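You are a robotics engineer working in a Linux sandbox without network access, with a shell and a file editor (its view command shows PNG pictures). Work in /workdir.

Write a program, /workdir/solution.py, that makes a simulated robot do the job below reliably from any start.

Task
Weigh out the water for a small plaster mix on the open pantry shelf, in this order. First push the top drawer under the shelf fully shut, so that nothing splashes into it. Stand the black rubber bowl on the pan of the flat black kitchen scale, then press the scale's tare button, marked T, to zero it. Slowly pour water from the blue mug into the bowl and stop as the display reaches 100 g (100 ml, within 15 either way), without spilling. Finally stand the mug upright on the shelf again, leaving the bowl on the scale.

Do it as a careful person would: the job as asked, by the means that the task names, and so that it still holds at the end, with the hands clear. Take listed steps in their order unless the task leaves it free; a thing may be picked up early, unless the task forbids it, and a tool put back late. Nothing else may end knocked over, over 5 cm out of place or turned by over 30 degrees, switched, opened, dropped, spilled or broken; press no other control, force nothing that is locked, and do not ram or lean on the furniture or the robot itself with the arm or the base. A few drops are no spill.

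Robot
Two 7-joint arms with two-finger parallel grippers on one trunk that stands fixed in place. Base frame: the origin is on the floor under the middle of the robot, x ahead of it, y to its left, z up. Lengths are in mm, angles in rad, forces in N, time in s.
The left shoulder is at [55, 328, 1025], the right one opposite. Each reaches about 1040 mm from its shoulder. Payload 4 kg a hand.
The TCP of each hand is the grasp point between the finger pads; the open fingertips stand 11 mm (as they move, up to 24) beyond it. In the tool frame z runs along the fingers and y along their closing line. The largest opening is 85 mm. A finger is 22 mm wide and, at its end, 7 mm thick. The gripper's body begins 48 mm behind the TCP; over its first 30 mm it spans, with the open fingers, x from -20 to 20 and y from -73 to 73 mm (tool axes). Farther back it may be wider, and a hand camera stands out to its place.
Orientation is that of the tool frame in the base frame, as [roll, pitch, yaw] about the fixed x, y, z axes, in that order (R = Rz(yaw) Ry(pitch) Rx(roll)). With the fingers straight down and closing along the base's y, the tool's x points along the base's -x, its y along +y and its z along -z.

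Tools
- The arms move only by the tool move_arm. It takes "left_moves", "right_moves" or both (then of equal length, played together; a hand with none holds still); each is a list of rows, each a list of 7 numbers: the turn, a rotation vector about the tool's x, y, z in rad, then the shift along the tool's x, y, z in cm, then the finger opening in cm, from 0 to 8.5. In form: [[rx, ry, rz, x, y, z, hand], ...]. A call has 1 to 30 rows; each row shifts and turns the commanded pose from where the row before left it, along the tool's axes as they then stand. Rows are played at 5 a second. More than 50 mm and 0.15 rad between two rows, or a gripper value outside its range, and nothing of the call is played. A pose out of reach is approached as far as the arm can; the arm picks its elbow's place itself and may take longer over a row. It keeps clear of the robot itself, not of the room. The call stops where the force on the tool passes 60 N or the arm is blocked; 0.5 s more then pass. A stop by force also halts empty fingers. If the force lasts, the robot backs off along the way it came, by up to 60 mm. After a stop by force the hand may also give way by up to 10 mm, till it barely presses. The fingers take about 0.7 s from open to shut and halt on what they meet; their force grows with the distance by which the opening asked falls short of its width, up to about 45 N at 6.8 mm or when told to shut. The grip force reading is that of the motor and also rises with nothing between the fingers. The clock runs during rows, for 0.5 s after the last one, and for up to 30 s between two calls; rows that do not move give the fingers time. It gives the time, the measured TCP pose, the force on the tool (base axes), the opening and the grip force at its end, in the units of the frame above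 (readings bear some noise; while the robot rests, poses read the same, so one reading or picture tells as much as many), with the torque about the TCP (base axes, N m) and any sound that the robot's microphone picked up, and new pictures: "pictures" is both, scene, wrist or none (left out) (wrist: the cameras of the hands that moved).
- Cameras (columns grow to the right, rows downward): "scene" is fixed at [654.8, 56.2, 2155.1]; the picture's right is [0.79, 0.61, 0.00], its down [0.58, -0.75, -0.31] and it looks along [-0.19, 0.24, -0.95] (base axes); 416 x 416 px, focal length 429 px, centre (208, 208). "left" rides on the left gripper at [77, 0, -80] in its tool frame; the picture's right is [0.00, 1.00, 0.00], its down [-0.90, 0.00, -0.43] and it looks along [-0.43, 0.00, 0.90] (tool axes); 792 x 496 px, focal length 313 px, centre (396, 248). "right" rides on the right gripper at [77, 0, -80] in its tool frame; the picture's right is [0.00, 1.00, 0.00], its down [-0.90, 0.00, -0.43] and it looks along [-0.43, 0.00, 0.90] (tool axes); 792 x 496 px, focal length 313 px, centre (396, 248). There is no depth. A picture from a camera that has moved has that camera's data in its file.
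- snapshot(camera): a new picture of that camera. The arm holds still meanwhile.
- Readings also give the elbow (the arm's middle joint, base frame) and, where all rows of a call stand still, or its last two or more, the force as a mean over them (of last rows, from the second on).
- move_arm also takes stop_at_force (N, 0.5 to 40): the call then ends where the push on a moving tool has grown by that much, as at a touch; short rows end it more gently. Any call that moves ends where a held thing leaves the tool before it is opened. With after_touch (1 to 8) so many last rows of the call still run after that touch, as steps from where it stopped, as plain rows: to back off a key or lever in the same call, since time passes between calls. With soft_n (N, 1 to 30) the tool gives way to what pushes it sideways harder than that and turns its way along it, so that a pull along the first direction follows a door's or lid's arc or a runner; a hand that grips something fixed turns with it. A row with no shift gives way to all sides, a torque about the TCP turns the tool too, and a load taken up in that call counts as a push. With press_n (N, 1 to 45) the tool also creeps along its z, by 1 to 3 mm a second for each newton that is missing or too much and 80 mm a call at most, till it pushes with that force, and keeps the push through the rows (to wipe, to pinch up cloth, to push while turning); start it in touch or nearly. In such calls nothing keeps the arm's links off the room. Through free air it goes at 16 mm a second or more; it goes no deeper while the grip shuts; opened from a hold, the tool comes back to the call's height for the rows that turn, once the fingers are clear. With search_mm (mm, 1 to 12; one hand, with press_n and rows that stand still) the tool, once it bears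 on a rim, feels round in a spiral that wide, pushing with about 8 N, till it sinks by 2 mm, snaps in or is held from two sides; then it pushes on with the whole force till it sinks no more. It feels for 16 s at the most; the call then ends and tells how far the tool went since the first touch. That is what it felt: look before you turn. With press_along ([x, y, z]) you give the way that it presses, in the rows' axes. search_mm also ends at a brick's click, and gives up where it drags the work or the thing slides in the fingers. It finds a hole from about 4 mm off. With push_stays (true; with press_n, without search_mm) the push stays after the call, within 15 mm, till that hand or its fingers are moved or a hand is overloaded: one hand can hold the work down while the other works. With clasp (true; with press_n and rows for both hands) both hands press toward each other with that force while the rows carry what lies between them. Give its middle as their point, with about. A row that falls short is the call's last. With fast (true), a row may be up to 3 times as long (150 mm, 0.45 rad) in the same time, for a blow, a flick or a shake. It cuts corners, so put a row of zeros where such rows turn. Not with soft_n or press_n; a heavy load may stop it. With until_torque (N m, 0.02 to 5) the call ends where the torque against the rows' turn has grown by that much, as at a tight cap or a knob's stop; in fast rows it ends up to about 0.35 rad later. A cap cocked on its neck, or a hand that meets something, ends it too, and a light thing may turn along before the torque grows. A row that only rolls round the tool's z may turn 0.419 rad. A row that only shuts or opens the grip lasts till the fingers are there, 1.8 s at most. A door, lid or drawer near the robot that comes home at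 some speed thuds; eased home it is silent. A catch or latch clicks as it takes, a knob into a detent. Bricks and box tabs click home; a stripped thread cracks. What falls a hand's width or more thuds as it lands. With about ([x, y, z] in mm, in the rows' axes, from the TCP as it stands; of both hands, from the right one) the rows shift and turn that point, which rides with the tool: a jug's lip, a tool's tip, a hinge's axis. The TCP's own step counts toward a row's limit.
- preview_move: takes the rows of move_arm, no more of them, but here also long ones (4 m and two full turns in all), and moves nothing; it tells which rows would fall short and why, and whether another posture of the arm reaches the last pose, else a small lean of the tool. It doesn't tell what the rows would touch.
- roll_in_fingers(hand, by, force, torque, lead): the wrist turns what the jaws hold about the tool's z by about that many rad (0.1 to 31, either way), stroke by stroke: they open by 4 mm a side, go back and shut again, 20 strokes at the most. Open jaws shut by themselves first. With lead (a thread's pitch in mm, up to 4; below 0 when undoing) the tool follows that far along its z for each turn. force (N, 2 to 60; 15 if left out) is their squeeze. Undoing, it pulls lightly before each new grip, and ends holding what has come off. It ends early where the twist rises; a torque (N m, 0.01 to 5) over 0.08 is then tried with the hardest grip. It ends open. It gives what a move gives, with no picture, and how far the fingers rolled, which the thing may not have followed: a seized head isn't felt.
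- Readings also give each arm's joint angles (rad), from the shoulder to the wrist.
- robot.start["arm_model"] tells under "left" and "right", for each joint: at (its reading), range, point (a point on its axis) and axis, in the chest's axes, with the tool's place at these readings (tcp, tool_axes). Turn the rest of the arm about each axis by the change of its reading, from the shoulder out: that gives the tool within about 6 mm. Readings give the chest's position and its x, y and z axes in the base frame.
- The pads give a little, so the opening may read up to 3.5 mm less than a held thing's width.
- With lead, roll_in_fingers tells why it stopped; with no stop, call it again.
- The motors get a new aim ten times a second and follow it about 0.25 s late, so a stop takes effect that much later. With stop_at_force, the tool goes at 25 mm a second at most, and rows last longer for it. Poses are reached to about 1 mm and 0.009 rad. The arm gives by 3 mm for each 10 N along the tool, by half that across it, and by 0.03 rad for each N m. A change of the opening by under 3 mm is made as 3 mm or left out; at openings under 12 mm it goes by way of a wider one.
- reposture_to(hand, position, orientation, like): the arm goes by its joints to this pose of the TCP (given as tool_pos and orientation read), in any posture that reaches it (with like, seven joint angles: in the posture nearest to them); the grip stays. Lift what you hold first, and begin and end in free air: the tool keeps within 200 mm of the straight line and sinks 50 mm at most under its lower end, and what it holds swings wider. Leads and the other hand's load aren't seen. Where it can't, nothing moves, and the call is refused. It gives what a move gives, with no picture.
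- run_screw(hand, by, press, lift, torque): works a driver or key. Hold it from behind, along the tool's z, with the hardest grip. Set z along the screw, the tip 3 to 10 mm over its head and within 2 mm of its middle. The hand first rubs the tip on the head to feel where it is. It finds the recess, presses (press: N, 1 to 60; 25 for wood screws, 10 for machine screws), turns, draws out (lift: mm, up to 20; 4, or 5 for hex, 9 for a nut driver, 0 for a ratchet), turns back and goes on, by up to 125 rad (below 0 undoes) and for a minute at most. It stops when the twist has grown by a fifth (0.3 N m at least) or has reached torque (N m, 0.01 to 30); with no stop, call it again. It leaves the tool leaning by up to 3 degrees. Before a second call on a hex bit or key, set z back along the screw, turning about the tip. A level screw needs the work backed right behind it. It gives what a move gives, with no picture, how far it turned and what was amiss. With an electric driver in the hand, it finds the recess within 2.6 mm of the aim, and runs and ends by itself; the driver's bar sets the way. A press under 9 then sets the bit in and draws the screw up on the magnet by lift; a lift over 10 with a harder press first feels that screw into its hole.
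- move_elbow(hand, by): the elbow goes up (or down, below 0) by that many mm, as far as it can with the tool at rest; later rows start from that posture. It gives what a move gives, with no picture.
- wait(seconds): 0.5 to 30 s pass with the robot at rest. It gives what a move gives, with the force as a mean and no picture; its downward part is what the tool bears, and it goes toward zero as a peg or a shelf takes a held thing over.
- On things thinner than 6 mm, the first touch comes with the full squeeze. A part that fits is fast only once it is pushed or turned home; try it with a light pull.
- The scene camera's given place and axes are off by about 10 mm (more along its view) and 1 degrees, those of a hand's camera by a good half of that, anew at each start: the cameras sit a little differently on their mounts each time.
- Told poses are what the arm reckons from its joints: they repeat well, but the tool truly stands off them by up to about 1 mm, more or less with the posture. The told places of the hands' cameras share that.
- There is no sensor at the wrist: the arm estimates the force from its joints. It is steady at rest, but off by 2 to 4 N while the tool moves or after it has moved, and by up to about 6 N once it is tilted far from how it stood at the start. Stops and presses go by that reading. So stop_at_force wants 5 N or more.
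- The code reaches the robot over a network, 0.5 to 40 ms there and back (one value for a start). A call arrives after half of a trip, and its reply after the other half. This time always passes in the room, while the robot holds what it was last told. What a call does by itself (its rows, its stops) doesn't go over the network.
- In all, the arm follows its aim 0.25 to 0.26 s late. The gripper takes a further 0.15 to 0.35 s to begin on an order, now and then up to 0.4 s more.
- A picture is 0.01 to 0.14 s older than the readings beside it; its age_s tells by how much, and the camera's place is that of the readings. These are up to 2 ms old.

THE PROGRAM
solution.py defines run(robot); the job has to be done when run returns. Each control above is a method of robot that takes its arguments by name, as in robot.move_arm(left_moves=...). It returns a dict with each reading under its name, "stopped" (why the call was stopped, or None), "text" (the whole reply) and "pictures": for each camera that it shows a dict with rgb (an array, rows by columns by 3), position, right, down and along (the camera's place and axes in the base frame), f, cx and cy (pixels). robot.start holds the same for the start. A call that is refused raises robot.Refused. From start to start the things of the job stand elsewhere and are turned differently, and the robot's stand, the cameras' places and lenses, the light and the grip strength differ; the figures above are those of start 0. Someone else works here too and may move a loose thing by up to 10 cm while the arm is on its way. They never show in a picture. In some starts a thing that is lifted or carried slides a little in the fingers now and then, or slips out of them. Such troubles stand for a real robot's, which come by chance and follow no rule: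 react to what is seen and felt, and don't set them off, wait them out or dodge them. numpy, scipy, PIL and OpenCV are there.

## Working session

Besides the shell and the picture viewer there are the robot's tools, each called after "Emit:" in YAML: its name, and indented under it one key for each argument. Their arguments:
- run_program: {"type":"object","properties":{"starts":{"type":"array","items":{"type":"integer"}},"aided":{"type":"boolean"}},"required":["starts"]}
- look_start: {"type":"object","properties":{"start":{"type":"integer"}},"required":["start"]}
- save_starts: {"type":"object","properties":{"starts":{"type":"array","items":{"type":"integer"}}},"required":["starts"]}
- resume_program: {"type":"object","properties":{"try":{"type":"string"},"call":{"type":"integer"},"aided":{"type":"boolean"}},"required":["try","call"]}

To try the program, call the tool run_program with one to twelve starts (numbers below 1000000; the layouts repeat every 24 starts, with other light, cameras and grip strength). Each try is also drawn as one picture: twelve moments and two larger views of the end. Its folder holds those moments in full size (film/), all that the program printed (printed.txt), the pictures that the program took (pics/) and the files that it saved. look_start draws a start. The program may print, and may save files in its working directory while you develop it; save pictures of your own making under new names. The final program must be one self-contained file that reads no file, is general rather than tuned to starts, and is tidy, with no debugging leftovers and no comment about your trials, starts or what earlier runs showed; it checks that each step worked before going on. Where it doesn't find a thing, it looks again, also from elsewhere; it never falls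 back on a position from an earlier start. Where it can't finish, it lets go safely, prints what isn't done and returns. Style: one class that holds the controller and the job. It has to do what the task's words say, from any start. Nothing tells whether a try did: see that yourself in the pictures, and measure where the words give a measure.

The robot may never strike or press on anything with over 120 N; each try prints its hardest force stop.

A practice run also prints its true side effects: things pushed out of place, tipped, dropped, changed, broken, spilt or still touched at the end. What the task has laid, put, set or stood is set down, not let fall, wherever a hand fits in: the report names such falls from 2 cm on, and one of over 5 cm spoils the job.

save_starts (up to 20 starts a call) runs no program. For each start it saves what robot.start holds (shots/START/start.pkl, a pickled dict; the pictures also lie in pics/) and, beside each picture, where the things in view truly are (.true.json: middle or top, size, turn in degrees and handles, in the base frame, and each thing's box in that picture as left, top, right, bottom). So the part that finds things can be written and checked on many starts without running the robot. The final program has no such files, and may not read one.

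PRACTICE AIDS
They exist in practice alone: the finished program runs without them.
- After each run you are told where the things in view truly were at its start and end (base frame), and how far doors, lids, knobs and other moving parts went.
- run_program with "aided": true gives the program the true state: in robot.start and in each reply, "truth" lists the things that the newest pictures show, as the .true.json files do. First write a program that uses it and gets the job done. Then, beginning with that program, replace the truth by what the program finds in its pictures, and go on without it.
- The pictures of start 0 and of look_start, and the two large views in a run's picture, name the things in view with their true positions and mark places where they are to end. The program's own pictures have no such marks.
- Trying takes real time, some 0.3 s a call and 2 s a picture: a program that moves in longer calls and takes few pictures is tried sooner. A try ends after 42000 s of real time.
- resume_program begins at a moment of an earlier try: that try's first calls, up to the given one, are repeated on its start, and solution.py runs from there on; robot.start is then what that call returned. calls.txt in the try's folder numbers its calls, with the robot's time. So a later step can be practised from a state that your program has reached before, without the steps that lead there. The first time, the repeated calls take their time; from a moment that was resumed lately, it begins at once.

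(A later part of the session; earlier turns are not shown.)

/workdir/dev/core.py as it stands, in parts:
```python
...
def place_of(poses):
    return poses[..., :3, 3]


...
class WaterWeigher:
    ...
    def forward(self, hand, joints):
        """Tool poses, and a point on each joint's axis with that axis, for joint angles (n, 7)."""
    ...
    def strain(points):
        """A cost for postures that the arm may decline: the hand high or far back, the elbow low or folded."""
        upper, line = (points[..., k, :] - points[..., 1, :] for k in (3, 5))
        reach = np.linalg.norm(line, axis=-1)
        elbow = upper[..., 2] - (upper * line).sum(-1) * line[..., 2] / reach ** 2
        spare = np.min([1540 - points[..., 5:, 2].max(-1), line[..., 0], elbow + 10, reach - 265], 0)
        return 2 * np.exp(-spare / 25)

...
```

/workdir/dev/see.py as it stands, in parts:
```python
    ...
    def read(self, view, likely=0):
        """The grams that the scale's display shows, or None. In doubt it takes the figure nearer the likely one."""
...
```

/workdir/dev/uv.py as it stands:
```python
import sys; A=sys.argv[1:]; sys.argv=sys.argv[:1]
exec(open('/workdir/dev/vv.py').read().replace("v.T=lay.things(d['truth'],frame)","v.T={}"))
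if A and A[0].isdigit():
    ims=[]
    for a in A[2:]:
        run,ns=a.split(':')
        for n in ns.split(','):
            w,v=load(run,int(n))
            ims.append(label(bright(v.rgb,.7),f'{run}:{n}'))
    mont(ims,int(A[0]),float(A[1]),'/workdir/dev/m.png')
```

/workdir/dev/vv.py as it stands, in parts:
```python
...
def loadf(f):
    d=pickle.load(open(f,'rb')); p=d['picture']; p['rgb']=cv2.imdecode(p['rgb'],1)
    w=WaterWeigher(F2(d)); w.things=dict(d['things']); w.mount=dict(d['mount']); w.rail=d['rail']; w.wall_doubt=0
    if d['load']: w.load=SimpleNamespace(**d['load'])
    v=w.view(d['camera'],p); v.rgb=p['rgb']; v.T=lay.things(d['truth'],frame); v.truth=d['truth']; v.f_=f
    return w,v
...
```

```bash
cd /workdir; cat dev/dry.py dev/dryall.sh dev/t10.py dev/t14.py dev/tail.py dev/build.py; head -c 3000 runs/029_start96/log.txt
```

```text
# kinematic dry run with true poses: dry.py [-v] [-m] starts
exec(open('/workdir/dev/v0.py').read())
V='-v' in sys.argv; MOVE='-m' in sys.argv; FAR='-f' in sys.argv
class Refused(Exception): pass
class Sim:
    Refused=Refused
    def __init__(s,i):
        s.start=pickle.load(open(f'/workdir/shots/{i}/start.pkl','rb')); s.st=dict(s.start); s.T=lay.things(lay.truth(i),frame); s.held=None; s.g=0; s.tare=0; s.calls=0; s.minw=999; s.minr=999
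        s.k=WaterWeigher(s); s.cmd={h:s.k.pose(h) for h in HANDS}; s.k.things=s.T; s.k.wall_doubt=0; s.k.rail=-325
        s.onset=np.random.default_rng(i).uniform(30,62)
        s.moved=not MOVE; s.rng=np.random.default_rng(i+int(time.time()))
    def put(s,h,T,q):
        s.st=dict(s.st); s.st[h+'_tool_pos']=T[:3,3]; s.st[h+'_orientation']=Rotation.from_matrix(T[:3,:3]).as_euler('xyz'); s.st[h+'_joint angles']=q; s.cmd[h]=T; s.k.state=s.st
        if s.held and s.held[0]==h: s.T[s.held[1]]=T@s.held[2]
        c,r=s.k.arm_balls(s.k.forward(h,np.array(q)[None])[1]); b=s.k.hand_balls(s.st[h+'_grip_width']); c=np.vstack([c[0],carry(T,b[:,:3])]); r=np.r_[r,b[:,3]]
        s.minw=min(s.minw,(s.k.gap('walls',np.float32(c),h)-r).min()); g=(s.k.gap('robot',np.float32(c),h)-r).min()
        if g<min(s.minr,10):
            import inspect; s.where=h+str([f.function for f in inspect.stack()][2:7])
        s.minr=min(s.minr,g)
    def reposture_to(s,hand,position,orientation,like):
        s.calls+=1; s.put(hand,frame(position,Rotation.from_euler('xyz',orientation).as_rotvec()),like); s.st.update(stopped=None,text='',time=s.st['time']+2.5); return s.st
    def wait(s,seconds): s.st=dict(s.st); s.st['time']+=seconds; return s.st
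    def move_arm(s,left_moves=None,right_moves=None,stop_at_force=None):
        s.calls+=1; h='left' if left_moves else 'right'; rows=np.array(left_moves or right_moves); stop=None; text=''
        assert len(rows)<=30 and np.linalg.norm(rows[:,:3],axis=1).max()<=.15 and np.linalg.norm(rows[:,3:6],axis=1).max()<=5
        for r in rows:
            T=s.cmd[h]@frame(r[3:6]*10,r[:3]); q,miss,_=s.k.solve(h,np.array(s.st[h+'_joint angles'])[None],T[None],4)
            if miss[0]>8: text='out of reach'; break
            s.put(h,T,q[0]); s.st['time']+=.2
            if stop_at_force:
                tip=carry(T,[(x,y,s.k.fingertip(0)) for x in(-10,10) for y in (-6,6)]); l=carry(np.linalg.inv(s.T['bay']),tip)
                if l[:,2].max()<-40 and l[:,1].max()>RAIL_SHUT: stop=text='click'; s.k.rail=RAIL_SHUT
                if s.held and s.T[s.held[1]][2,3]<s.k.settled(s.held[1],s.T[s.held[1]][None])[0][2,3]+1: stop=text='touch'
                if not s.held and s.st[h+'_grip_width']==0 and np.abs(tip-carry(s.T['scale'],[BUTTON])).max(1).min()<9 and tip[:,2].min()<1054: stop=text='click'; s.tare=60
                if stop: break
        w=rows[-1,6]*10
        if w>0: s.held=None if s.held and s.held[0]==h else s.held
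        elif not s.held and s.st[h+'_grip_width']>0:
            for n,rad,wd in (('mug',0,78.4),('mug',37.5,3.),('bowl',57,5.6)):
                l=carry(np.linalg.inv(s.T[n]),[place_of(s.cmd[h])])[0]
                if abs(np.hypot(*l[:2])-rad)<8 and l[2]<90: s.held=(h,n,np.linalg.inv(s.cmd[h])@s.T[n],wd)
        s.st=dict(s.st); s.st[h+'_grip_width']=s.held[3] if s.held and s.held[0]==h else w
        tilt=np.degrees(np.arccos(min(1,s.T['mug'][2,2]))); s.g=max(s.g,int((tilt-s.onset)*5.5))
        s.st.update(stopped=stop,text=text); s.st['time']+=.5; return s.st
class W(WaterWeigher):
    def view(s,c,p): return SimpleNamespace(camera=c)
    def look(s,c,settle=True): return SimpleNamespace(camera=c)
    def calibrate(s,v): pass
    def remount(s,*a): pass
    def find_bay(s,v): return s.robot.T['bay']@(frame(np.r_[s.random.normal(size=2)*12,0]) if 'bay' not in s.things else np.eye(4))
    def bound_drawer(s,v): s.rail=max(s.rail,-340)
    def locate(s,v,n,*a):
        r=s.robot
        if not r.moved and s.tared and v.camera!='scene' and n=='mug' and s.step=='pour':
            r.moved=True
            for _ in range(100):
                a=r.rng.uniform(0,7); T=frame(r.rng.uniform(40,100)*np.array([np.cos(a),np.sin(a),0]))@r.T['mug']; l=carry(np.linalg.inv(r.T['bay']),[place_of(T)])[0]
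                if -444<l[0] and -200<l[1]<180 and s.gap('scale',np.float32(carry(T,[(0,0,5),(60,0,5)])),'left').min()>55: r.T['mug']=T; s.log.append(f'moved {l[:2].round()}'); break
        s.things[n]=s.settled(n,r.T[n][None])[0] if not (s.load and s.load.name==n) else r.T[n]; return True
    def gauge(s): return 0.0
    def align(s,v,n,p,*a,**k): return p,1
    def read(s,v,*a): return s.robot.g+60-s.robot.tare
    depth=0
    def choose(s,f,*a,**k):
        n=getattr(f,'func',f).__name__[:4]+('P' if getattr(f,'keywords',{}).get('grip') is PINCH else '')
        if n not in('look','park','watc'): s.step=n
        if n=='watc': n+='2' if f.keywords['from_here'] else ''
        t=time.time(); s.depth+=1; p=super().choose(f,*a,**k); s.depth-=1
        if not s.depth and n not in ('park','look'): s.log.append(f"{n}:"+(f'{p.hand[0]}{p.cost:.1f}' if p else 'NONE')+(f'@{p.settings[0]:.0f}' if p and n[:4]=='watc' else '')+(f'({time.time()-t:.0f}s)' if time.time()-t>4 else ''))
        return p
for i in [int(a) for a in sys.argv[1:] if a[0]!='-']:
    r=Sim(i); w=W(r); w.log=[]; t0=time.time(); print('=====',i); w.run()
    print(' '.join(w.log),f"| setbacks {w.setbacks} calls {r.calls} t {r.st['time']:.0f} wall {r.minw:.0f} robot {r.minr:.0f} cpu {time.time()-t0:.0f}",r.__dict__.get('where',''),flush=True)
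cd /workdir; (timeout 570 python3 dev/dry.py $1 0 1 2 3 4 5 6 7 8 9 10 11 > /tmp/a.txt 2>&1 &  timeout 570 python3 dev/dry.py $1 12 13 14 15 16 17 18 19 20 21 22 23 > /tmp/b.txt 2>&1; wait); cat /tmp/a.txt /tmp/b.txt | grep -v "display last" | uniq -c | sed 's/draw.*tare:[lr][0-9.]*//; s/^ *1 //' | tr '\n' ' ' | sed 's/=====/\n/g' | cut -c1-330
import sys; sys.argv=sys.argv[:1]
exec(open('/workdir/dev/uv.py').read())
np.set_printoptions(precision=2,suppress=True,linewidth=220)
rows=[]
for f in sorted(glob.glob('/workdir/runs/026_*/rep.txt')):
    w,v=loadf(f.replace('rep.txt','view001.pkl'))
    for l in open(f):
        h,t,q0,like,q,o=eval(l)
        tool,P,_=w.forward(h,np.array([like,q]))
        s=1 if h=='left' else -1
        rows.append((np.abs(np.subtract(like,q)).max(),h,t,np.array(like),P[0,3]*(1,s,1),P[0,5]*(1,s,1),place_of(tool[0])*(1,s,1),P[1,3]*(1,s,1)))
for r in rows:
    if r[0]>.3: print('STRAY',r[1],r[3],'elbow',r[4].round(),'wrist',r[5].round(),'tcp',r[6].round(),'got elbow',r[7].round())
ok=[r for r in rows if r[0]<.3]
for key,name in ((lambda r:r[4][0],'x'),(lambda r:r[4][1],'y'),(lambda r:r[3][1],'q2')):
    print(name)
    for r in sorted(ok,key=key)[:7]: print('  ',r[1],r[3],'elbow',r[4].round(),'wrist',r[5].round(),round(r[0],2))
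S=np.array([55,330,1025.])
def perp(e,wr):
    u=(wr-S)/np.linalg.norm(wr-S); p=(e-S)-((e-S)@u)*u; return p
print('perp')
for r in sorted(rows,key=lambda r:perp(r[4],r[5])[2])[:22]: print('STRAY' if r[0]>.3 else '     ',r[1],r[3],'perp',perp(r[4],r[5]).round(),'wrist',r[5].round(),'tcp',r[6].round(),round(r[0],2))
print('high')
for r in sorted(rows,key=lambda r:-r[6][2])[:14]: print('STRAY' if r[0]>.3 else '     ',r[1],r[3],'perp',perp(r[4],r[5]).round(),'wrist',r[5].round(),'tcp',r[6].round(),round(r[0],2))
for h,a,b in (('right',[0.86,0.39,-0.45,2.19,1.09,1.61,-2.01],[0.66,0.06,-0.37,2.42,0.59,1.79,-1.45]),('left',[1.16,0.39,-0.3,1.47,-1.51,-1.56,0.7],[0.99,-0.15,-0.37,1.35,-1.49,-1.67,0.73])):
    tool,P,_=w.forward(h,np.linspace(a,b,4))
    print(h); print(np.hstack([P[:,3],P[:,5],place_of(tool)]).round())
exec(open('/workdir/dev/dry.py').read().split("for i in [int(a)")[0])
i=12; r=Sim(i); w=W(r); w.log=[]; w.things=dict(r.T); w.wall_doubt=0; w.rail=RAIL_SHUT
w.things['bowl']=w.things['scale']@frame(PAN)
for h in HANDS: w.park(h)
mug=w.things['mug']; print((np.linalg.inv(w.things['bay'])@mug)[:3,3], np.degrees(heading_of(mug[:3,0])), np.degrees(w.bearing('left',mug)))
ways,cost=w.pinches('left','mug'); veer,dip,side=choices(np.arange(-60, 61, 15), np.arange(30, 81, 10), (-1, 1))
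print('pinch',np.isfinite(cost).sum(),[(veer[k],dip[k],side[k],round(cost[k],1)) for k in np.argsort(cost)[:np.isfinite(cost).sum()]])
print('reach ok',np.isfinite(w.overreach('left',ways)).sum())
ok=np.isfinite(w.overreach('left',ways))
b=w.hand_balls(PINCH.opening); C=np.float32(carry(fill(ways,10),b[:,:3]))
for k in np.flatnonzero(ok&(dip<55)):
    print(veer[k],dip[k],side[k],{n:round(float((w.gap(n,C[k],'left')-b[:,3]).min()),1) for n in ('walls','mug','handle','bowl')})
ways,cost=w.clasps('left'); veer,dip,hh=choices(np.arange(-78, 79, 6), np.arange(10, 61, 10), (50, 60, 70))
print('clasp',np.isfinite(cost).sum(),[(veer[k],dip[k],hh[k],round(cost[k],1)) for k in np.argsort(cost)[:np.isfinite(cost).sum()]])
b=w.hand_balls(WIDE); C=np.float32(carry(fill(ways,10),b[:,:3])); R=w.overreach('left',ways)
for k in np.flatnonzero((veer>20)&(veer<60)&(dip<25)):
    print(veer[k],dip[k],hh[k],round(R[k],1),{n:round(float((w.gap(n,C[k],'left')-b[:,3]).min()),1) for n in ('walls','mug','handle','bowl','shelf')})


# ======== DEV ========
import time as _t, pickle as _p, traceback as _tb
np.set_printoptions(precision=1, suppress=True, linewidth=220)
_T0 = _t.time(); _TRUTH = {}; _N = [0]; _W = WaterWeigher
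def _log(w, *a):
    with open('log.txt', 'a') as f: f.write(f"[{_t.time()-_T0:5.0f}|{w.state['time']:5.1f}] " + ' '.join(map(str, a)) + '\n')
def _true(): 
    try: return _things(_TRUTH, frame)
    except Exception: return {}
def _err(w, name):
    T = _true()
    if name not in T or name not in w.things: return ''
    d = place_of(w.things[name]) - place_of(T[name]); y = np.degrees((heading_of(w.things[name][:3, 0]) - heading_of(T[name][:3, 0]) + np.pi) % (2 * np.pi) - np.pi)
    if 'bay' in T: d = d @ T['bay'][:3, :3]
    return f'err {d}' + (f' {y:.1f}deg' if name != 'bowl' else '')
def _rel(w, pose): return (np.linalg.inv(w.things['bay']) @ pose)[:3, 3] if 'bay' in w.things else pose[:3, 3]
def _wrap(name, after=None, before=None):
    f = getattr(_W, name)
    def g(self, *a, **k):
        if before: before(self, *a, **k)
        r = f(self, *a, **k)
        if after: after(self, r, *a, **k)
        return r
    setattr(_W, name, g)
class _Tap:
    def __init__(s, r): s.r = r; s.start = r.start; s.Refused = r.Refused; s.note(r.start)
    def note(s, r):
        for t in r.get('truth') or []: _TRUTH[t['name']] = t
        return r
    def reposture_to(s, **k):
        w = s.w; h = k['hand']; q0 = w.joints(h); t0 = w.state['time']; f = lambda q: np.array2string(np.array(q), precision=2)
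        try: r = s.note(s.r.reposture_to(**k))
        except s.Refused as e:
            _log(w, '  REFUSED', h, f(q0), '->', f(k['like']), 'other', f(w.joints(w.other(h))), str(e)[:300]); raise
        q = np.array(r[h + '_joint angles']); off = np.abs(q - k['like']).max()
        with open('rep.txt', 'a') as o: o.write(repr((h, r['time'] - t0, q0.tolist(), k['like'], q.tolist(), w.joints(w.other(h)).tolist())) + '\n')
        if off > 0.25 or r['time'] - t0 > 4.5: _log(w, '  STRAY', h, f"{r['time'] - t0:.1f}s", f(q0), '->', f(k['like']), 'got', f(q), 'other', f(w.joints(w.other(h))), r['text'][:200].replace('\n', '|'))
        return r
    def __getattr__(s, n): return lambda **k: s.note(getattr(s.r, n)(**k))
def _view(w, v, camera, picture):
    _N[0] += 1; v.n = _N[0]
    st = {k: x for k, x in w.state.items() if k not in ('pictures', 'truth')}
    pic = dict(picture); pic['rgb'] = cv2.imencode('.png', np.ascontiguousarray(picture['rgb']))[1]
    _p.dump(dict(camera=camera, picture=pic, state=st, things=dict(w.things), mount=dict(w.mount), truth=dict(_TRUTH), load=w.load and {k: x for k, x in vars(w.load).items()}, rail=w.rail, model=w.robot.start['arm_model']), open(f'view{v.n:03d}.pkl', 'wb'))
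_wrap('view', _view)
_S = {}
_wrap('search', lambda w, r, v, name, poses: _S.__setitem__(name, _S.get(name, ()) + (round(float(r[1]), 2),)))
_wrap('align', lambda w, r, v, name, *a, **k: _S.__setitem__({'rim': 'bowl'}.get(name, name) + 'q', round(float(r[1]), 2)))
_wrap('locate', lambda w, r, v, name, *a: (lambda t: (r or not a or a[0] != 0.5) and _log(w, t, _rel(w, w.things[name]) if r else '', _err(w, name) if r else ''))(f'  v{v.n} {v.camera} {name} {r} {_S.pop(name, None)} q{_S.pop(name + "q", None)}'))
def _fb(w, r, v):
    T = _true(); d = None
    if r is not None and 'bay' in T: d = np.linalg.inv(T['bay']) @ r; d = np.r_[d[:3, 3], np.degrees(turn_of(d))]
    _log(w, f'  v{v.n} {v.camera} bay', _S.pop('bay', None), _S.pop('bayq', None), d)
_wrap('find_bay', _fb)
_wrap('bound_drawer', lambda w, r, v: w.shut or _log(w, f'  v{v.n} rail', w.rail))
_wrap('seek_on_scale', lambda w, r, *a: _S.__setitem__('bowl', _S.get('bowl', ()) + ('E', round(float(r[1]), 2))))
_wrap('calibrate', lambda w, r, v: _log(w, '  mount', v.camera, place_of(w.mount[v.camera]), np.degrees(turn_of(w.mount[v.camera])), _S.pop('padsq', None)))
_wrap('read', lambda w, r, v, *a: _log(w, f'  v{v.n} READ', r, _S.pop('display', None), f'tilt {np.degrees(w.tilt()):.1f}' if w.load else ''))
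def _feel(w, r, hand, goal, force, step=4):
    s = w.state; _log(w, '  feel', hand, force, r, _rel(w, w.pose(hand)), 'to go', np.linalg.norm(place_of(goal) - place_of(w.pose(hand))).round(1), 'F', s[hand + '_ft_force'], [l for l in s['text'].split('\n') if 'heard' in l])
_wrap('feel', _feel)
_wrap('grip', lambda w, r, hand, o: o or _log(w, '  grip', hand, r, w.state[hand + '_grip_force']))
def _choose(w, r, f, *a, **k):
    f = getattr(f, 'func', f)
    if f.__name__ == 'park_ways' or (r is None and f.__name__ == 'watch_ways'): return
    if r is None: return _log(w, 'PLAN', f.__name__, None)
    T = r.way[min(2, len(r.way) - 1)]; z = T[:3, 2]
    _log(w, 'PLAN', f.__name__, r.hand, f'{r.cost:.1f}', _rel(w, T), f"veer {np.degrees((heading_of(z) - w.bearing(r.hand, T) + np.pi) % (2 * np.pi) - np.pi):.0f} dip {np.degrees(np.arcsin(-z[2])):.0f}", [round(np.degrees(s)) for s in r.settings if np.ndim(s) == 0])
_wrap('choose', _choose)
def _gauge(w, r, *a):
    d = _S['hold'] @ np.linalg.inv(w.load.hold); e = ''
    if 'mug' in _TRUTH:
        m = w.pose(w.load.hand) @ np.linalg.inv(w.load.hold); e = carry(m, [(19, 0, 47.5)])[0] - _TRUTH['mug']['centre'], _TRUTH['mug']['tilt'], round(np.degrees(np.arccos(min(1, m[2, 2]))), 1)
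    _log(w, f'  v{_N[0]} gauge', _S.pop('mugq', None), place_of(d), np.degrees(turn_of(d)), 'w', w.state[w.load.hand + '_grip_width'], e)
_wrap('gauge', _gauge, lambda w, *a: _S.__setitem__('hold', w.load.hold))
for _n in ('shut_drawer', 'place_bowl', 'tare', 'pour', 'put_back', 'survey', 'measure_bay'):
    _wrap(_n, None, lambda w, n=_n: _log(w, '==', n))
_wrap('attempt', lambda w, r, *a: r or _log(w, 'SETBACK in', [f.__name__ for f in a]))
def _play(w, r, hand, steps, **k):
    h = [l for l in w.state['text'].split('\n') if 'heard' in l]
    if h and not k: _log(w, '  HEARD', h)
_wrap('play', _play)
def run(robot):
    w = _W(_Tap(robot)); w.robot.w = w
    #HOOK
    w.run(); _log(w, 'END', 'setbacks', w.setbacks)
def _nopour(w):
    def stop(eye):
        w.weigh(eye, 0); w.poured = True; raise RuntimeError('dev stop')
    w.trickle = stop
import sys
# usage: build.py final | dev [hook code]
src=''.join(open(f'/workdir/dev/{n}.py').read() for n in ('core','see','job','seq'))
if sys.argv[1]=='dev':
    lay=open('/workdir/dev/lay.py').read(); lay=lay[lay.index('def things'):].replace('def things','def _things')
    src+=open('/workdir/dev/tail.py').read().replace('#HOOK','\n    '.join(sys.argv[2:]))+lay
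compile(src,'solution.py','exec')
open('/workdir/solution.py','w').write(src); print(len(src.splitlines()),'lines')
[    1|  0.0]   v1 scene bay (0.82,) 0.75 None
[    1|  0.0]   mount left [-1.4  3.5 -1.5] [ 0.1 -0.1 -0.3] 0.78
[    1|  0.0]   mount right [-3.4 -2.8 -5. ] [ 0.3 -0.3 -0.2] 0.69
[   53| 29.7] == measure_bay
[   54| 29.7] PLAN lookout_ways left 1.5 [ -75.  -323.9  292.1] veer 37 dip 33 []
[   74| 41.7] PLAN lookout_ways right 0.8 [  75.  -373.9  292.1] veer -15 dip 33 []
[  100| 57.0]   v4 left bay (0.8,) 0.8 None
[  100| 57.0]   v5 right bay (0.83,) 0.76 None
[  101| 57.0]   v6 scene bay (0.84,) 0.76 None
[  101| 57.0]   v4 rail -344.5
[  101| 57.0]   v5 rail -344.5
[  101| 57.0]   v6 rail -344.5
[  101| 57.0] == survey
[  101| 57.0]   v7 scene bay (0.83,) 0.77 None
[  102| 57.0]   v7 scene mug True (0.26,) q0.11 [-109.7 -200.4    0. ] 
[  103| 57.0]   v7 scene scale True (1.0,) q0.93 [108.4 -84.3   0. ] 
[  103| 57.0]   v7 scene bowl True (1.0, 'E', 1.0) q0.78 [451.2 -71.6   0. ] 
[  103| 57.0] == shut_drawer
[  103| 57.0] PLAN drawer_ways right 1.3 [  60.  -253.3  -76.9] veer -16 dip 25 []
[  111| 57.0]   STRAY right 5.0s [ 0.68 -0.36  0.8   1.88  0.94  0.63 -0.82] -> [ 0.59  0.26  0.35  2.    1.09  0.52 -1.27] got [ 0.62  0.26  0.38  2.    1.08  0.52 -1.28] other [ 0.39 -0.46  0.41  1.73  0.73  0.92 -0.62] time: 62.0|left_tool_pos: [428.8, 538.9, 1329.8]|left_orientation: [-3.138, -1.047, 0.519]|left_ft_force: [-2.2, 1.3, -1.6]|left_ft_torque: [-0.15, -0.42, -0.4]|left_grip_width: 85.1|left_grip_force: 
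[  131| 72.1]   grip right 0.0 29.5
[  160| 79.7]   feel right 12 True [  60.  -259.   -76.4] to go 43.7 F [1.8, -0.8, -2.0] []
[  188| 92.7] == survey
[  189| 92.7]   v8 scene bay (0.8,) 0.75 None
[  190| 92.7]   v8 scene mug True (0.25, 0.25) q0.11 [-109.6 -199.     0. ] 
[  190| 92.7]   v8 scene scale True (1.0, 1.0) q0.93 [109. -84.   0.] 
[  191| 92.7]   v8 scene bowl True (1.0, 1.0, 'E', 1.0) q0.78 [451.5 -70.7   0. ] 
[  191| 92.7] == place_bowl
[  191| 92.7] PLAN bowl_ways None
[  191| 92.7] SETBACK in ['g']
[  191| 92.7] == survey
[  195| 92.7]   v9 scene bay (0.8,) 0.75 None
[  197| 92.7]   v9 scene mug True (0.25, 0.25) q0.1 [-109.3 -200.1    0. ] 
[  198| 92.7]   v9 scene scale True (1.0, 1.0) q0.93 [109.1 -83.9   0. ] 
[  198| 92.7]   v9 scene bowl True (1.0, 1.0, 'E', 1.0) q0.78 [451.6 -70.3   0. ] 
[  198| 92.7] == place_bowl
[  198| 92.7] PLAN bowl_ways None
[  198| 92.7] SETBACK in ['g']
[  198| 92.7] == survey
[  204| 92.7]   v10 scene bay (0.8,) 0.75 None
[  205| 92.7]   v10 scene mug True (0.27, 0.27) q0.14 [-108.9 -200.5    0. ] 
[  205| 92.7]   v10 scene scale True (1.0, 1.0) q0.94 [109.8 -84.    0. ] 
[  206| 92.7]   v10 scene bowl True (1.0, 1.0, 'E', 1.0) q0.78 [452.5 -69.7   0. ] 
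[  206| 92.7] == place_bowl
[  206| 92.7] PLAN bowl_ways None
[  206| 92.7] SETBACK in ['g']
[  206| 92.7] == survey
[  210| 92.7]   v11 scene bay (0.8,) 0.75 None
[  210| 92.7]   v11 scene mug True (0.27, 0.26) q0.14 [-109. -200.    0.] 
[  211| 92.7]   v11 scene scale True (1.0, 1.0) q0.93 [110.  -83.8   0. ] 
[  211| 92.7]   v11 scene bo
```

```bash
cd /workdir; ls runs | tail -60 | tr '\n' ' '; cat > dev/t15.py <<'EOF'
import sys; sys.argv=sys.argv[:1]
exec(open('/workdir/dev/uv.py').read())
np.set_printoptions(precision=2,suppress=True,linewidth=220)
rows=[]
for f in sorted(glob.glob('/workdir/runs/0[23]*/rep.txt')):
    w,v=loadf(f.replace('rep.txt','view001.pkl'))
    for l in open(f):
        h,t,q0,like,q,o=eval(l)
        tool,P,_=w.forward(h,np.array([like,q]))
        s=1 if h=='left' else -1
        rows.append(dict(off=np.abs(np.subtract(like,q)).max(),h=h,t=t,like=np.array(like),got=np.array(q),q0=np.array(q0),o=np.array(o),el=P[0,3]*(1,s,1),wr=P[0,5]*(1,s,1),tcp=place_of(tool[0])*(1,s,1),gel=P[1,3]*(1,s,1),run=f.split('/')[3],strain=w.strain(P[:1])[0]))
def show(r): print('STRAY' if r['off']>.3 else '     ',r['run'],r['h'][0],r['like'],'el',r['el'].round(),'wr',r['wr'].round(),'tcp',r['tcp'].round(),'got el',r['gel'].round(),round(r['off'],2),'s',round(r['strain'],2))
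print(len(rows))
for r in rows:
    if r['off']>.15: show(r)
for name,key in (('elx',lambda r:r['el'][0]),('q1',lambda r:r['like'][1]),('ely',lambda r:r['el'][1])):
    print(name)
    for r in sorted(rows,key=key)[:16]: show(r)
EOF
python3 dev/t15.py
```

```text
019_start7 020_start7 021_start7 022_start7 023_start25 023_start28 023_start29 023_start30 023_start33 023_start34 023_start36 023_start39 023_start40 023_start41 023_start44 023_start46 024_start48 024_start50 024_start51 024_start55 024_start56 024_start59 024_start61 024_start62 024_start66 024_start67 024_start69 024_start71 025_start73 025_start76 025_start77 025_start78 025_start81 025_start82 025_start84 025_start87 025_start88 025_start89 025_start92 025_start94 026_start28 026_start61 026_start7 026_start77 026_start84 026_start94 027_start84 028_start84 029_start100 029_start101 029_start102 029_start104 029_start106 029_start108 029_start111 029_start114 029_start115 029_start116 029_start118 029_start96 805
      026_start28 l [-1.62  0.01 -0.59  1.2  -0.08  1.61 -1.32] el [  53.  331. 1446.] wr [ 209.  580. 1558.] tcp [ 283.  653. 1267.] got el [  52.  331. 1446.] 0.16 s 4.13
STRAY 026_start28 r [ 0.87 -0.74 -0.34  0.82  0.95  1.64 -1.8 ] el [-121.  552. 1333.] wr [-174.  487. 1636.] tcp [ 131.  440. 1652.] got el [-144.  292. 1391.] 2.09 s 27598.39
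STRAY 026_start61 r [ 0.73 -0.94  0.29  1.72 -0.52 -0.05  0.22] el [-189.  561. 1274.] wr [  25.  479. 1489.] tcp [ 236.  417. 1707.] got el [ -65.  192. 1402.] 1.62 s 29.36
      026_start7 r [ 0.75 -0.03 -0.    1.84  1.03  1.87 -1.3 ] el [  54.  343. 1445.] wr [ 273.  129. 1371.] tcp [ 355.  400. 1246.] got el [  52.  341. 1445.] 0.22 s 0.0
STRAY 026_start77 r [ 0.41 -0.56 -0.24  1.15  1.57  1.52 -1.32] el [-144.  425. 1380.] wr [ -22.  291. 1637.] tcp [ 162.  534. 1689.] got el [ 138.  159. 1402.] 3.02 s 297.54
STRAY 026_start84 l [ 1.3  -0.63  0.06  1.29 -1.55 -1.64  1.41] el [  -2.  571. 1364.] wr [  62.  389. 1612.] tcp [ 348.  506. 1587.] got el [-127.  261. 1395.] 2.51 s 36.25
STRAY 029_start100 r [-0.4  -0.59 -0.36  1.75  0.5   0.75  0.07] el [-160.  242. 1372.] wr [ 133.  241. 1487.] tcp [ 399.  384. 1422.] got el [-139.  368. 1393.] 0.57 s 0.3
STRAY 029_start100 r [-0.56 -0.69 -0.34  1.5   0.09  0.31  0.28] el [-171.  192. 1348.] wr [  68.  212. 1551.] tcp [ 345.  276. 1675.] got el [-131.  395. 1394.] 1.39 s 45.86
STRAY 029_start102 l [-0.44 -0.72 -0.49  1.46  0.34  0.12  0.26] el [-194.  216. 1340.] wr [  37.  158. 1546.] tcp [ 286.  129. 1728.] got el [ -21.  441. 1423.] 1.61 s 129.71
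      029_start106 l [-0.31  0.02 -0.35  1.45  0.38  0.83 -0.44] el [  66.  338. 1445.] wr [ 378.  321. 1475.] tcp [ 610.  396. 1284.] got el [  66.  340. 1445.] 0.15 s 0.15
STRAY 029_start106 r [ 0.74 -0.84  0.55  1.85 -1.45 -0.3   1.84] el [-165.  544. 1309.] wr [ 114.  496. 1445.] tcp [ 404.  541. 1545.] got el [-146.  328. 1392.] 0.78 s 1.71
STRAY 029_start108 l [ 0.92  0.    0.34  1.18  0.69  1.55 -0.77] el [  67.  330. 1446.] wr [ 306.  165. 1565.] tcp [ 496.  277. 1348.] got el [  68.  332. 1446.] 0.38 s 5.45
      029_start108 l [ 1.67  0.07  0.58  0.95  1.07  1.91 -1.16] el [  63.  294. 1444.] wr [ 174.   52. 1611.] tcp [ 401.  185. 1448.] got el [  67.  297. 1444.] 0.15 s 33.56
      029_start96 r [ 0.89 -0.04  0.31  1.73  0.75  0.85 -0.84] el [  54.  347. 1445.] wr [ 311.  170. 1408.] tcp [ 550.  199. 1213.] got el [  52.  344. 1445.] 0.2 s 0.01
elx
STRAY 029_start102 l [-0.44 -0.72 -0.49  1.46  0.34  0.12  0.26] el [-194.  216. 1340.] wr [  37.  158. 1546.] tcp [ 286.  129. 1728.] got el [ -21.  441. 1423.] 1.61 s 129.71
STRAY 026_start61 r [ 0.73 -0.94  0.29  1.72 -0.52 -0.05  0.22] el [-189.  561. 1274.] wr [  25.  479. 1489.] tcp [ 236.  417. 1707.] got el [ -65.  192. 1402.] 1.62 s 29.36
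      029_start106 l [ 0.12 -0.6   0.16  2.   -0.03  0.82 -0.11] el [-176.  363. 1372.] wr [ 134.  367. 1426.] tcp [ 380.  348. 1239.] got el [-177.  362. 1371.] 0.01 s 0.16
STRAY 029_start100 r [-0.56 -0.69 -0.34  1.5   0.09  0.31  0.28] el [-171.  192. 1348.] wr [  68.  212. 1551.] tcp [ 345.  276. 1675.] got el [-131.  395. 1394.] 1.39 s 45.86
      029_start104 r [-0.14 -0.58  0.36  1.88 -0.4   0.97  0.3 ] el [-167.  305. 1378.] wr [ 106.  442. 1454.] tcp [ 368.  417. 1292.] got el [-170.  310. 1377.] 0.03 s 0.31
STRAY 029_start106 r [ 0.74 -0.84  0.55  1.85 -1.45 -0.3   1.84] el [-165.  544. 1309.] wr [ 114.  496. 1445.] tcp [ 404.  541. 1545.] got el [-146.  328. 1392.] 0.78 s 1.71
STRAY 029_start100 r [-0.4  -0.59 -0.36  1.75  0.5   0.75  0.07] el [-160.  242. 1372.] wr [ 133.  241. 1487.] tcp [ 399.  384. 1422.] got el [-139.  368. 1393.] 0.57 s 0.3
      029_start102 r [ 0.38 -0.61  0.33  1.93 -1.94  0.27  2.02] el [-159.  423. 1371.] wr [ 147.  398. 1440.] tcp [ 424.  313. 1547.] got el [-162.  401. 1375.] 0.09 s 0.37
      029_start106 r [ 0.51 -0.65 -0.04  2.24  0.35  0.08 -0.28] el [-158.  459. 1361.] wr [ 107.  290. 1352.] tcp [ 375.  138. 1321.] got el [-161.  455. 1360.] 0.14 s 0.34
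      029_start102 r [ 0.53 -0.65 -0.03  2.24  0.35  0.08 -0.28] el [-156.  463. 1360.] wr [ 108.  293. 1352.] tcp [ 375.  140. 1321.] got el [-158.  459. 1361.] 0.15 s 0.33
      029_start115 r [ 0.22 -0.55 -0.29  2.15  0.64  0.76 -1.25] el [-156.  385. 1381.] wr [ 122.  239. 1367.] tcp [ 384.  277. 1208.] got el [-159.  382. 1381.] 0.02 s 0.18
      029_start101 r [ 0.48 -0.63 -0.09  2.24  0.32  0.06 -0.27] el [-156.  450. 1365.] wr [ 108.  279. 1352.] tcp [ 373.  123. 1320.] got el [-158.  447. 1365.] 0.05 s 0.33
      029_start115 r [ 0.19 -0.56  0.4   1.83 -0.39  0.88 -0.27] el [-155.  378. 1383.] wr [ 143.  435. 1465.] tcp [ 408.  353. 1328.] got el [-155.  377. 1384.] 0.01 s 0.14
      029_start100 r [-0.66 -0.67 -0.6   2.02  0.12  0.66 -0.51] el [-154.  173. 1351.] wr [ 157.  203. 1387.] tcp [ 409.  320. 1252.] got el [-154.  173. 1351.] 0.01 s 0.14
      029_start101 r [-0.2  -0.55  0.15  2.25 -0.43 -0.6   0.52] el [-154.  293. 1385.] wr [ 144.  382. 1344.] tcp [ 379.  545. 1462.] got el [-154.  288. 1385.] 0.03 s 0.13
STRAY 026_start77 r [ 0.41 -0.56 -0.24  1.15  1.57  1.52 -1.32] el [-144.  425. 1380.] wr [ -22.  291. 1637.] tcp [ 162.  534. 1689.] got el [ 138.  159. 1402.] 3.02 s 297.54
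q1
STRAY 026_start61 r [ 0.73 -0.94  0.29  1.72 -0.52 -0.05  0.22] el [-189.  561. 1274.] wr [  25.  479. 1489.] tcp [ 236.  417. 1707.] got el [ -65.  192. 1402.] 1.62 s 29.36
      029_start102 r [ 1.15 -0.86 -0.17  2.42  0.42 -0.1  -0.32] el [ -66.  624. 1298.] wr [  23.  322. 1297.] tcp [ 101.   24. 1323.] got el [ -65.  625. 1298.] 0.05 s 10.56
      029_start106 r [ 1.14 -0.86 -0.19  2.42  0.42 -0.1  -0.32] el [ -69.  622. 1299.] wr [  21.  321. 1297.] tcp [ 100.   23. 1322.] got el [ -70.  622. 1299.] 0.02 s 11.54
      026_start7 r [ 1.2  -0.84  0.65  1.76  0.33  1.72  1.36] el [ -45.  623. 1308.] wr [ 200.  491. 1454.] tcp [ 259.  393. 1167.] got el [ -48.  619. 1311.] 0.01 s 1.65
      029_start101 r [ 1.12 -0.84 -0.23  2.42  0.39 -0.12 -0.32] el [ -72.  615. 1304.] wr [  15.  314. 1295.] tcp [  88.   14. 1319.] got el [ -68.  616. 1305.] 0.12 s 14.58
STRAY 029_start106 r [ 0.74 -0.84  0.55  1.85 -1.45 -0.3   1.84] el [-165.  544. 1309.] wr [ 114.  496. 1445.] tcp [ 404.  541. 1545.] got el [-146.  328. 1392.] 0.78 s 1.71
STRAY 026_start28 r [ 0.87 -0.74 -0.34  0.82  0.95  1.64 -1.8 ] el [-121.  552. 1333.] wr [-174.  487. 1636.] tcp [ 131.  440. 1652.] got el [-144.  292. 1391.] 2.09 s 27598.39
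STRAY 029_start102 l [-0.44 -0.72 -0.49  1.46  0.34  0.12  0.26] el [-194.  216. 1340.] wr [  37.  158. 1546.] tcp [ 286.  129. 1728.] got el [ -21.  441. 1423.] 1.61 s 129.71
      026_start94 l [ 0.96 -0.71  0.48  1.75 -1.85 -1.52  2.14] el [ -91.  558. 1345.] wr [ 162.  436. 1485.] tcp [ 352.  625. 1330.] got el [ -93.  556. 1345.] 0.01 s 0.82
      026_start28 r [ 0.96 -0.71  0.21  1.23  1.14  1.49 -1.36] el [ -91.  556. 1346.] wr [  42.  462. 1614.] tcp [ 323.  563. 1533.] got el [-104.  543. 1349.] 0.07 s 39.09
      026_start61 r [ 0.97 -0.7   0.51  1.74 -1.85 -1.49  2.13] el [ -86.  554. 1350.] wr [ 173.  436. 1485.] tcp [ 362.  626. 1330.] got el [ -93.  543. 1354.] 0.05 s 0.65
STRAY 029_start100 r [-0.56 -0.69 -0.34  1.5   0.09  0.31  0.28] el [-171.  192. 1348.] wr [  68.  212. 1551.] tcp [ 345.  276. 1675.] got el [-131.  395. 1394.] 1.39 s 45.86
      029_start100 r [-0.66 -0.67 -0.6   2.02  0.12  0.66 -0.51] el [-154.  173. 1351.] wr [ 157.  203. 1387.] tcp [ 409.  320. 1252.] got el [-154.  173. 1351.] 0.01 s 0.14
      026_start28 r [ 1.06 -0.67  0.76  1.64  1.33  1.34 -0.91] el [ -61.  558. 1357.] wr [ 219.  492. 1485.] tcp [ 408.  682. 1330.] got el [ -63.  554. 1359.] 0.02 s 0.35
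      029_start108 r [ 0.83 -0.66  1.33  1.81  0.85  1.57  1.58] el [-104.  525. 1360.] wr [ 187.  644. 1351.] tcp [ 152.  699. 1049.] got el [-104.  523. 1361.] 0.01 s 0.01
      026_start61 r [ 1.2  -0.66  0.92  1.57  0.36  1.96  1.32] el [ -25.  571. 1360.] wr [ 261.  516. 1479.] tcp [ 246.  461. 1175.] got el [ -26.  569. 1360.] 0.01 s 0.23
ely
      026_start61 r [ 1.3   0.95 -0.31  1.55 -1.52 -1.51  0.68] el [ 155.    3. 1271.] wr [ 105. -196. 1033.] tcp [ 404. -196.  953.] got el [ 150.    2. 1272.] 0.02 s 0.4
      026_start94 l [ 1.29  0.95 -0.32  1.57 -1.5  -1.5   0.68] el [ 161.    5. 1273.] wr [ 110. -192. 1033.] tcp [ 409. -194.  953.] got el [ 156.    5. 1274.] 0.02 s 0.33
      029_start118 l [ 1.15  0.86 -0.54  1.63  1.75  1.35 -2.31] el [ 195.   43. 1302.] wr [ 106. -169. 1088.] tcp [ 377. -243.  957.] got el [ 187.   42. 1304.] 0.04 s 0.39
      029_start116 r [ 1.14  0.81 -0.3   1.96 -1.39 -1.44  0.44] el [ 193.   56. 1315.] wr [ 153.  -77. 1033.] tcp [452. -77. 953.] got el [ 188.   54. 1315.] 0.02 s 0.06
      026_start28 r [ 1.31  0.75 -0.2   1.75  1.47  1.26 -2.44] el [ 140.   57. 1335.] wr [ 123. -137. 1088.] tcp [ 404. -137.  957.] got el [ 138.   57. 1335.] 0.01 s 0.2
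      029_start115 r [ 1.39  0.69 -0.1   1.87  1.24  1.35 -2.56] el [ 114.   68. 1349.] wr [ 109. -107. 1088.] tcp [380. -34. 957.] got el [ 110.   66. 1349.] 0.03 s 0.35
      026_start61 r [ 1.16  0.71 -0.6   1.53 -2.13 -1.3   1.29] el [ 176.   82. 1345.] wr [  88. -175. 1187.] tcp [ 258. -170.  928.] got el [ 177.   82. 1344.] 0.01 s 0.8
      029_start100 r [ 1.08  0.74 -0.52  1.91  1.59  1.44 -2.55] el [ 199.   85. 1337.] wr [ 122.  -90. 1088.] tcp [402. -88. 957.] got el [ 195.   85. 1339.] 0.02 s 0.21
      029_start111 l [ 0.99  0.79 -0.6   1.85 -0.93 -1.    0.8 ] el [ 227.   86. 1324.] wr [ 141. -103. 1088.] tcp [ 339. -301.  957.] got el [ 217.   84. 1328.] 0.05 s 0.09
      026_start77 r [ 1.16  0.69 -0.34  1.93  1.57  1.31 -2.55] el [ 172.   86. 1349.] wr [ 132.  -84. 1088.] tcp [413. -84. 957.] got el [ 170.   86. 1349.] 0.01 s 0.14
      029_start108 l [ 0.83  0.91  1.36  1.19 -0.29  0.51 -0.64] el [ 296.   89. 1277.] wr [ 596.  183. 1295.] tcp [ 833.  350. 1189.] got el [ 296.   91. 1279.] 0.01 s 0.04
      029_start104 r [ 1.17  0.68 -0.37  1.98 -1.58 -1.33  0.56] el [ 168.   90. 1353.] wr [ 119.  -72. 1088.] tcp [399. -74. 957.] got el [ 164.   89. 1354.] 0.02 s 0.23
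      026_start7 r [ 1.05  0.73 -0.55  1.95  1.6   1.46 -2.57] el [ 205.   91. 1339.] wr [ 119.  -77. 1088.] tcp [400. -77. 957.] got el [ 201.   91. 1341.] 0.02 s 0.22
      029_start114 l [ 0.93  0.8  -0.74  1.94  1.67  1.59 -2.56] el [ 245.   94. 1320.] wr [ 122.  -80. 1088.] tcp [402. -80. 957.] got el [ 238.   93. 1324.] 0.03 s 0.2
      029_start101 r [ 0.98  0.71 -0.65  2.11 -1.54 -1.52  0.46] el [ 215.  109. 1347.] wr [ 105.  -30. 1088.] tcp [386. -30. 957.] got el [ 206.  109. 1352.] 0.05 s 0.39
      029_start102 r [ 0.97  0.69 -0.62  2.12 -1.51 -1.48  0.47] el [ 216.  114. 1351.] wr [ 117.  -27. 1088.] tcp [398. -27. 957.] got el [ 207.  112. 1353.] 0.05 s 0.24
```

```bash
cd /workdir; for s in 100 102 106 108; do echo "=== $s"; grep -n -B6 -A4 -E "STRAY|REFUSED" runs/029_start$s/log.txt | cut -c1-230 | grep -v "v[0-9]* scene" | head -70; done | cut -c1-210 | grep -E "===|STRAY|REFUSED|PLAN|==" | head -120
```

```text
=== 100
18-[  106| 58.8] == shut_drawer
19-[  106| 58.8] PLAN drawer_ways right 1.2 [  -0.  -253.3  -76.9] veer -41 dip 25 []
20:[  113| 58.8]   STRAY right 4.7s [-0.1  -0.29  0.68  1.88  0.72  0.53 -0.64] -> [ 0.49 -0.27  0.34  1.99  0.9   0.99 -0.92] got [ 0.44 -0.27  0.3   1.99  0.88  0.98 -0.92] other [-0.76 -0.39  0.03  1.74  0.0
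23-[  177| 91.9] == survey
45-[  282|139.7] == tare
46-[  282|139.7] PLAN tare_ways right 1.1 [ 252.1 -172.    40.7] veer 0 dip 55 []
47:[  290|139.7]   STRAY right 4.9s [-0.45 -0.4   0.18  1.99  0.36  0.53 -0.34] -> [-0.66 -0.67 -0.6   2.02  0.12  0.66 -0.51] got [-0.66 -0.67 -0.61  2.02  0.13  0.65 -0.52] other [-0.76 -0.39  0.03  1.74  0.0
51-[  306|151.6] PLAN tare_ways right 0.9 [ 252.7 -172.6   40.7] veer 0 dip 55 []
59:[  362|171.9]   STRAY right 2.4s [-0.4  -0.18 -0.61  1.59  0.4   0.84 -0.08] -> [-0.4  -0.59 -0.36  1.75  0.5   0.75  0.07] got [ 0.16 -0.5  -0.25  1.75  0.98  1.03 -0.32] other [-0.76 -0.39  0.03  1.74  0.0
60-[  371|179.1] == survey
65-[  373|179.1] == pour
66-[  375|179.1] PLAN watch_ways left 9.9 [ -59.9 -366.1  133.4] veer -27 dip 20 [24637]
67-[  375|179.1] PLAN pour_ways right 13.1 [-78.6 -93.7  70. ] veer -12 dip 40 [-40, 19]
68:[  385|179.1]   STRAY right 6.2s [-0.45 -0.4   0.17  1.99  0.38  0.53 -0.36] -> [ 0.24 -0.47  0.26  1.94  0.45  0.6  -0.71] got [ 0.21 -0.47  0.25  1.94  0.43  0.59 -0.69] other [-0.76 -0.39  0.03  1.74  0.0
70-[  405|194.4] PLAN watch_ways left 9.9 [ -59.9 -366.1  133.4] veer -27 dip 20 [24637]
71-[  405|194.4] PLAN pour_ways right 12.7 [-75.8 -93.9  70. ] veer -6 dip 40 [-40, 19]
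125:[ 4402|315.0]   STRAY right 4.8s [ 0.14 -0.13 -0.07  1.36  0.07  0.47  0.06] -> [-0.56 -0.69 -0.34  1.5   0.09  0.31  0.28] got [ 0.3  -0.5  -0.36  1.5   1.48  0.85 -0.63] other [-1.58 -0.23 -0.54  1.6  -0.
126-[ 4419|326.3] == survey
=== 102
18-[  108| 59.3] == shut_drawer
19-[  109| 59.3] PLAN drawer_ways right 1.4 [  -0.  -253.3  -76.9] veer -36 dip 25 []
20:[  115| 59.3]   STRAY right 5.1s [-0.71 -0.22  0.27  1.88  0.22  0.43 -0.19] -> [-0.09 -0.43  0.12  2.06  0.29  0.26 -0.23] got [-0.1  -0.43  0.11  2.06  0.29  0.25 -0.23] other [-0.67 -0.39  0.07  1.74  0.0
23-[  188| 98.1] == survey
64-[  388|186.1] == pour
65-[  389|186.1] PLAN watch_ways right 4.5 [  97.6 -150.4  108.2] veer 18 dip 10 [16043]
66-[  389|186.1] PLAN pour_ways left 11.6 [-205.4  161.7   50. ] veer -12 dip 20 [60, -20]
67:[  403|186.1]   STRAY left 8.9s [-0.63 -0.2   0.13  1.62  0.07  0.68 -0.05] -> [-0.44 -0.72 -0.49  1.46  0.34  0.12  0.26] got [ 0.9  -0.33 -0.42  1.46  1.95  1.08 -0.46] other [ 0.65 -0.5   0.84  1.9  -1.98
70-[  428|206.7] PLAN watch_ways right 4.5 [  97.6 -150.4  108.2] veer 18 dip 10 [16043]
71-[  428|206.7] PLAN pour_ways left 11.5 [-202.5  160.8   50. ] veer -12 dip 20 [60, -20]
=== 106
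18-[  105| 59.8] == shut_drawer
19-[  105| 59.8] PLAN drawer_ways right 1.4 [  -0.  -253.3  -76.9] veer -36 dip 25 []
20:[  113| 59.8]   STRAY right 5.0s [-0.74 -0.22  0.24  1.88  0.21  0.43 -0.18] -> [-0.11 -0.43  0.1   2.06  0.28  0.26 -0.23] got [-0.14 -0.43  0.08  2.06  0.23  0.25 -0.18] other [-0.27 -0.26  0.56  1.88  0.5
23-[  184| 99.5] == survey
63-[  396|192.7] == pour
64-[  396|192.7] PLAN pour_ways None
65-[  397|192.7] PLAN mug_ways left 7.3 [-409.3   22.5   70. ] veer 6 dip 50 []
66:[  405|192.7]   STRAY left 5.5s [-0.9  -0.2   0.1   1.87  0.13  0.41 -0.13] -> [-0.73 -0.3  -0.32  1.86  0.39  0.56 -0.42] got [-0.74 -0.3  -0.32  1.87  0.4   0.55 -0.42] other [ 0.66 -0.5   0.84  1.9  -1.97
68-[  421|206.3] PLAN pour_ways None
69-[  421|206.3] PLAN pour_ways None
70-[  422|206.3] PLAN watch_ways right 3.9 [  84.1 -163.8  132.9] veer 18 dip 20 [16043]
84-[  514|242.0] == pour
85-[  514|242.0] PLAN watch_ways right 3.9 [  84.1 -163.8  132.9] veer 18 dip 20 [16043]
86-[  514|242.0] PLAN pour_ways left 12.8 [-266.7 -129.2   60. ] veer -42 dip 20 [60, -37]
87:[  522|242.0]   STRAY left 5.1s [-0.11 -0.29  0.66  1.88  0.73  0.53 -0.65] -> [-0.27 -0.26  0.04  1.72  0.65  0.52 -0.28] got [-0.26 -0.26  0.05  1.72  0.66  0.53 -0.28] other [ 0.66 -0.5   0.84  1.9  -1.97
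91-[  545|258.5] PLAN watch_ways right 4.0 [  84.1 -163.8  132.9] veer 18 dip 20 [16043]
99-[  571|272.4] PLAN watch_ways right 4.0 [  84.1 -163.8  132.9] veer 18 dip 20 [16043]
100:[  584|272.4]   STRAY right 4.8s [ 0.66 -0.5   0.84  1.9  -1.97 -0.83  2.17] -> [ 0.74 -0.84  0.55  1.85 -1.45 -0.3   1.84] got [-0.04 -0.52  0.57  1.85 -1.72  0.45  1.72] other [-1.14  1.06 -1.49  1.76  0.
=== 108
18-[  103| 56.8] == shut_drawer
19-[  104| 56.8] PLAN drawer_ways left 1.0 [  -0.  -253.3  -76.9] veer 34 dip 25 []
20:[  110| 56.8]   STRAY left 5.3s [-0.61 -0.21  0.16  1.88  0.09  0.42 -0.07] -> [-0.22 -0.25 -0.19  1.99 -0.45 -0.24 -0.02] got [-0.24 -0.25 -0.21  1.99 -0.47 -0.24 -0.01] other [ 0.43 -0.37  0.81  1.88  0.94
23-[  181| 93.9] == survey
28-[  184| 93.9] == place_bowl
29-[  184| 93.9] PLAN bowl_ways right 5.4 [305.8 -79.5  56.2] veer -1 dip 49 []
30:[  192| 93.9]   STRAY right 5.2s [ 0.43 -0.36  0.81  1.88  0.94  0.64 -0.82] -> [ 0.28 -0.27  0.03  1.69  0.57  1.02 -0.79] got [ 0.26 -0.27  0.01  1.69  0.56  1.01 -0.78] other [-1.35 -0.21 -0.4   1.86 -0.4
32-[  206|106.5] PLAN bowl_ways right 5.1 [305.6 -67.8  56.2] veer 14 dip 49 []
47-[  303|148.1] == tare
48-[  303|148.1] PLAN tare_ways right 1.3 [-105.  -179.3   39.4] veer 0 dip 45 []
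49:[  312|148.1]   STRAY right 5.0s [ 0.04 -0.25  0.57  1.62  0.46  0.72 -0.37] -> [ 0.21 -0.17 -0.    1.64  0.49  0.54 -0.23] got [ 0.22 -0.17  0.01  1.64  0.5   0.53 -0.24] other [-1.35 -0.21 -0.41  1.86 -0.4
53-[  332|162.4] PLAN tare_ways right 1.0 [-105.  -179.3   39.4] veer 0 dip 45 []
66-[  392|186.7] == pour
67-[  392|186.7] PLAN watch_ways right 4.0 [ -25.5 -227.3  126. ] veer 37 dip 30 [16043]
68-[  392|186.7] PLAN pour_ways left 14.5 [-431.9   76.1   60. ] veer 30 dip 20 [-40, 0]
69:[  402|186.7]   STRAY left 5.7s [-1.35 -0.21 -0.41  1.86 -0.44  0.46  0.41] -> [-0.59 -0.14 -0.16  1.63 -0.06  0.82  0.02] got [-0.62 -0.14 -0.18  1.63 -0.06  0.82  0.01] other [-0.23 -0.22  0.39  1.62  0.3 
70:[  412|195.1]   STRAY left 2.5s [ 0.09 -0.07  0.02  1.4   0.31  1.18 -0.38] -> [ 0.92  0.    0.34  1.18  0.69  1.55 -0.77] got [ 0.55  0.01 -0.04  1.16  0.69  1.55 -0.77] other [-0.23 -0.22  0.39  1.62  0.3 
72-[  436|209.0] PLAN watch_ways right 3.9 [ -25.5 -227.3  126. ] veer 37 dip 30 [16043]
73-[  436|209.0] PLAN pour_ways left 13.6 [-428.8   77.3   60. ] veer 30 dip 20 [-40, -15]
```

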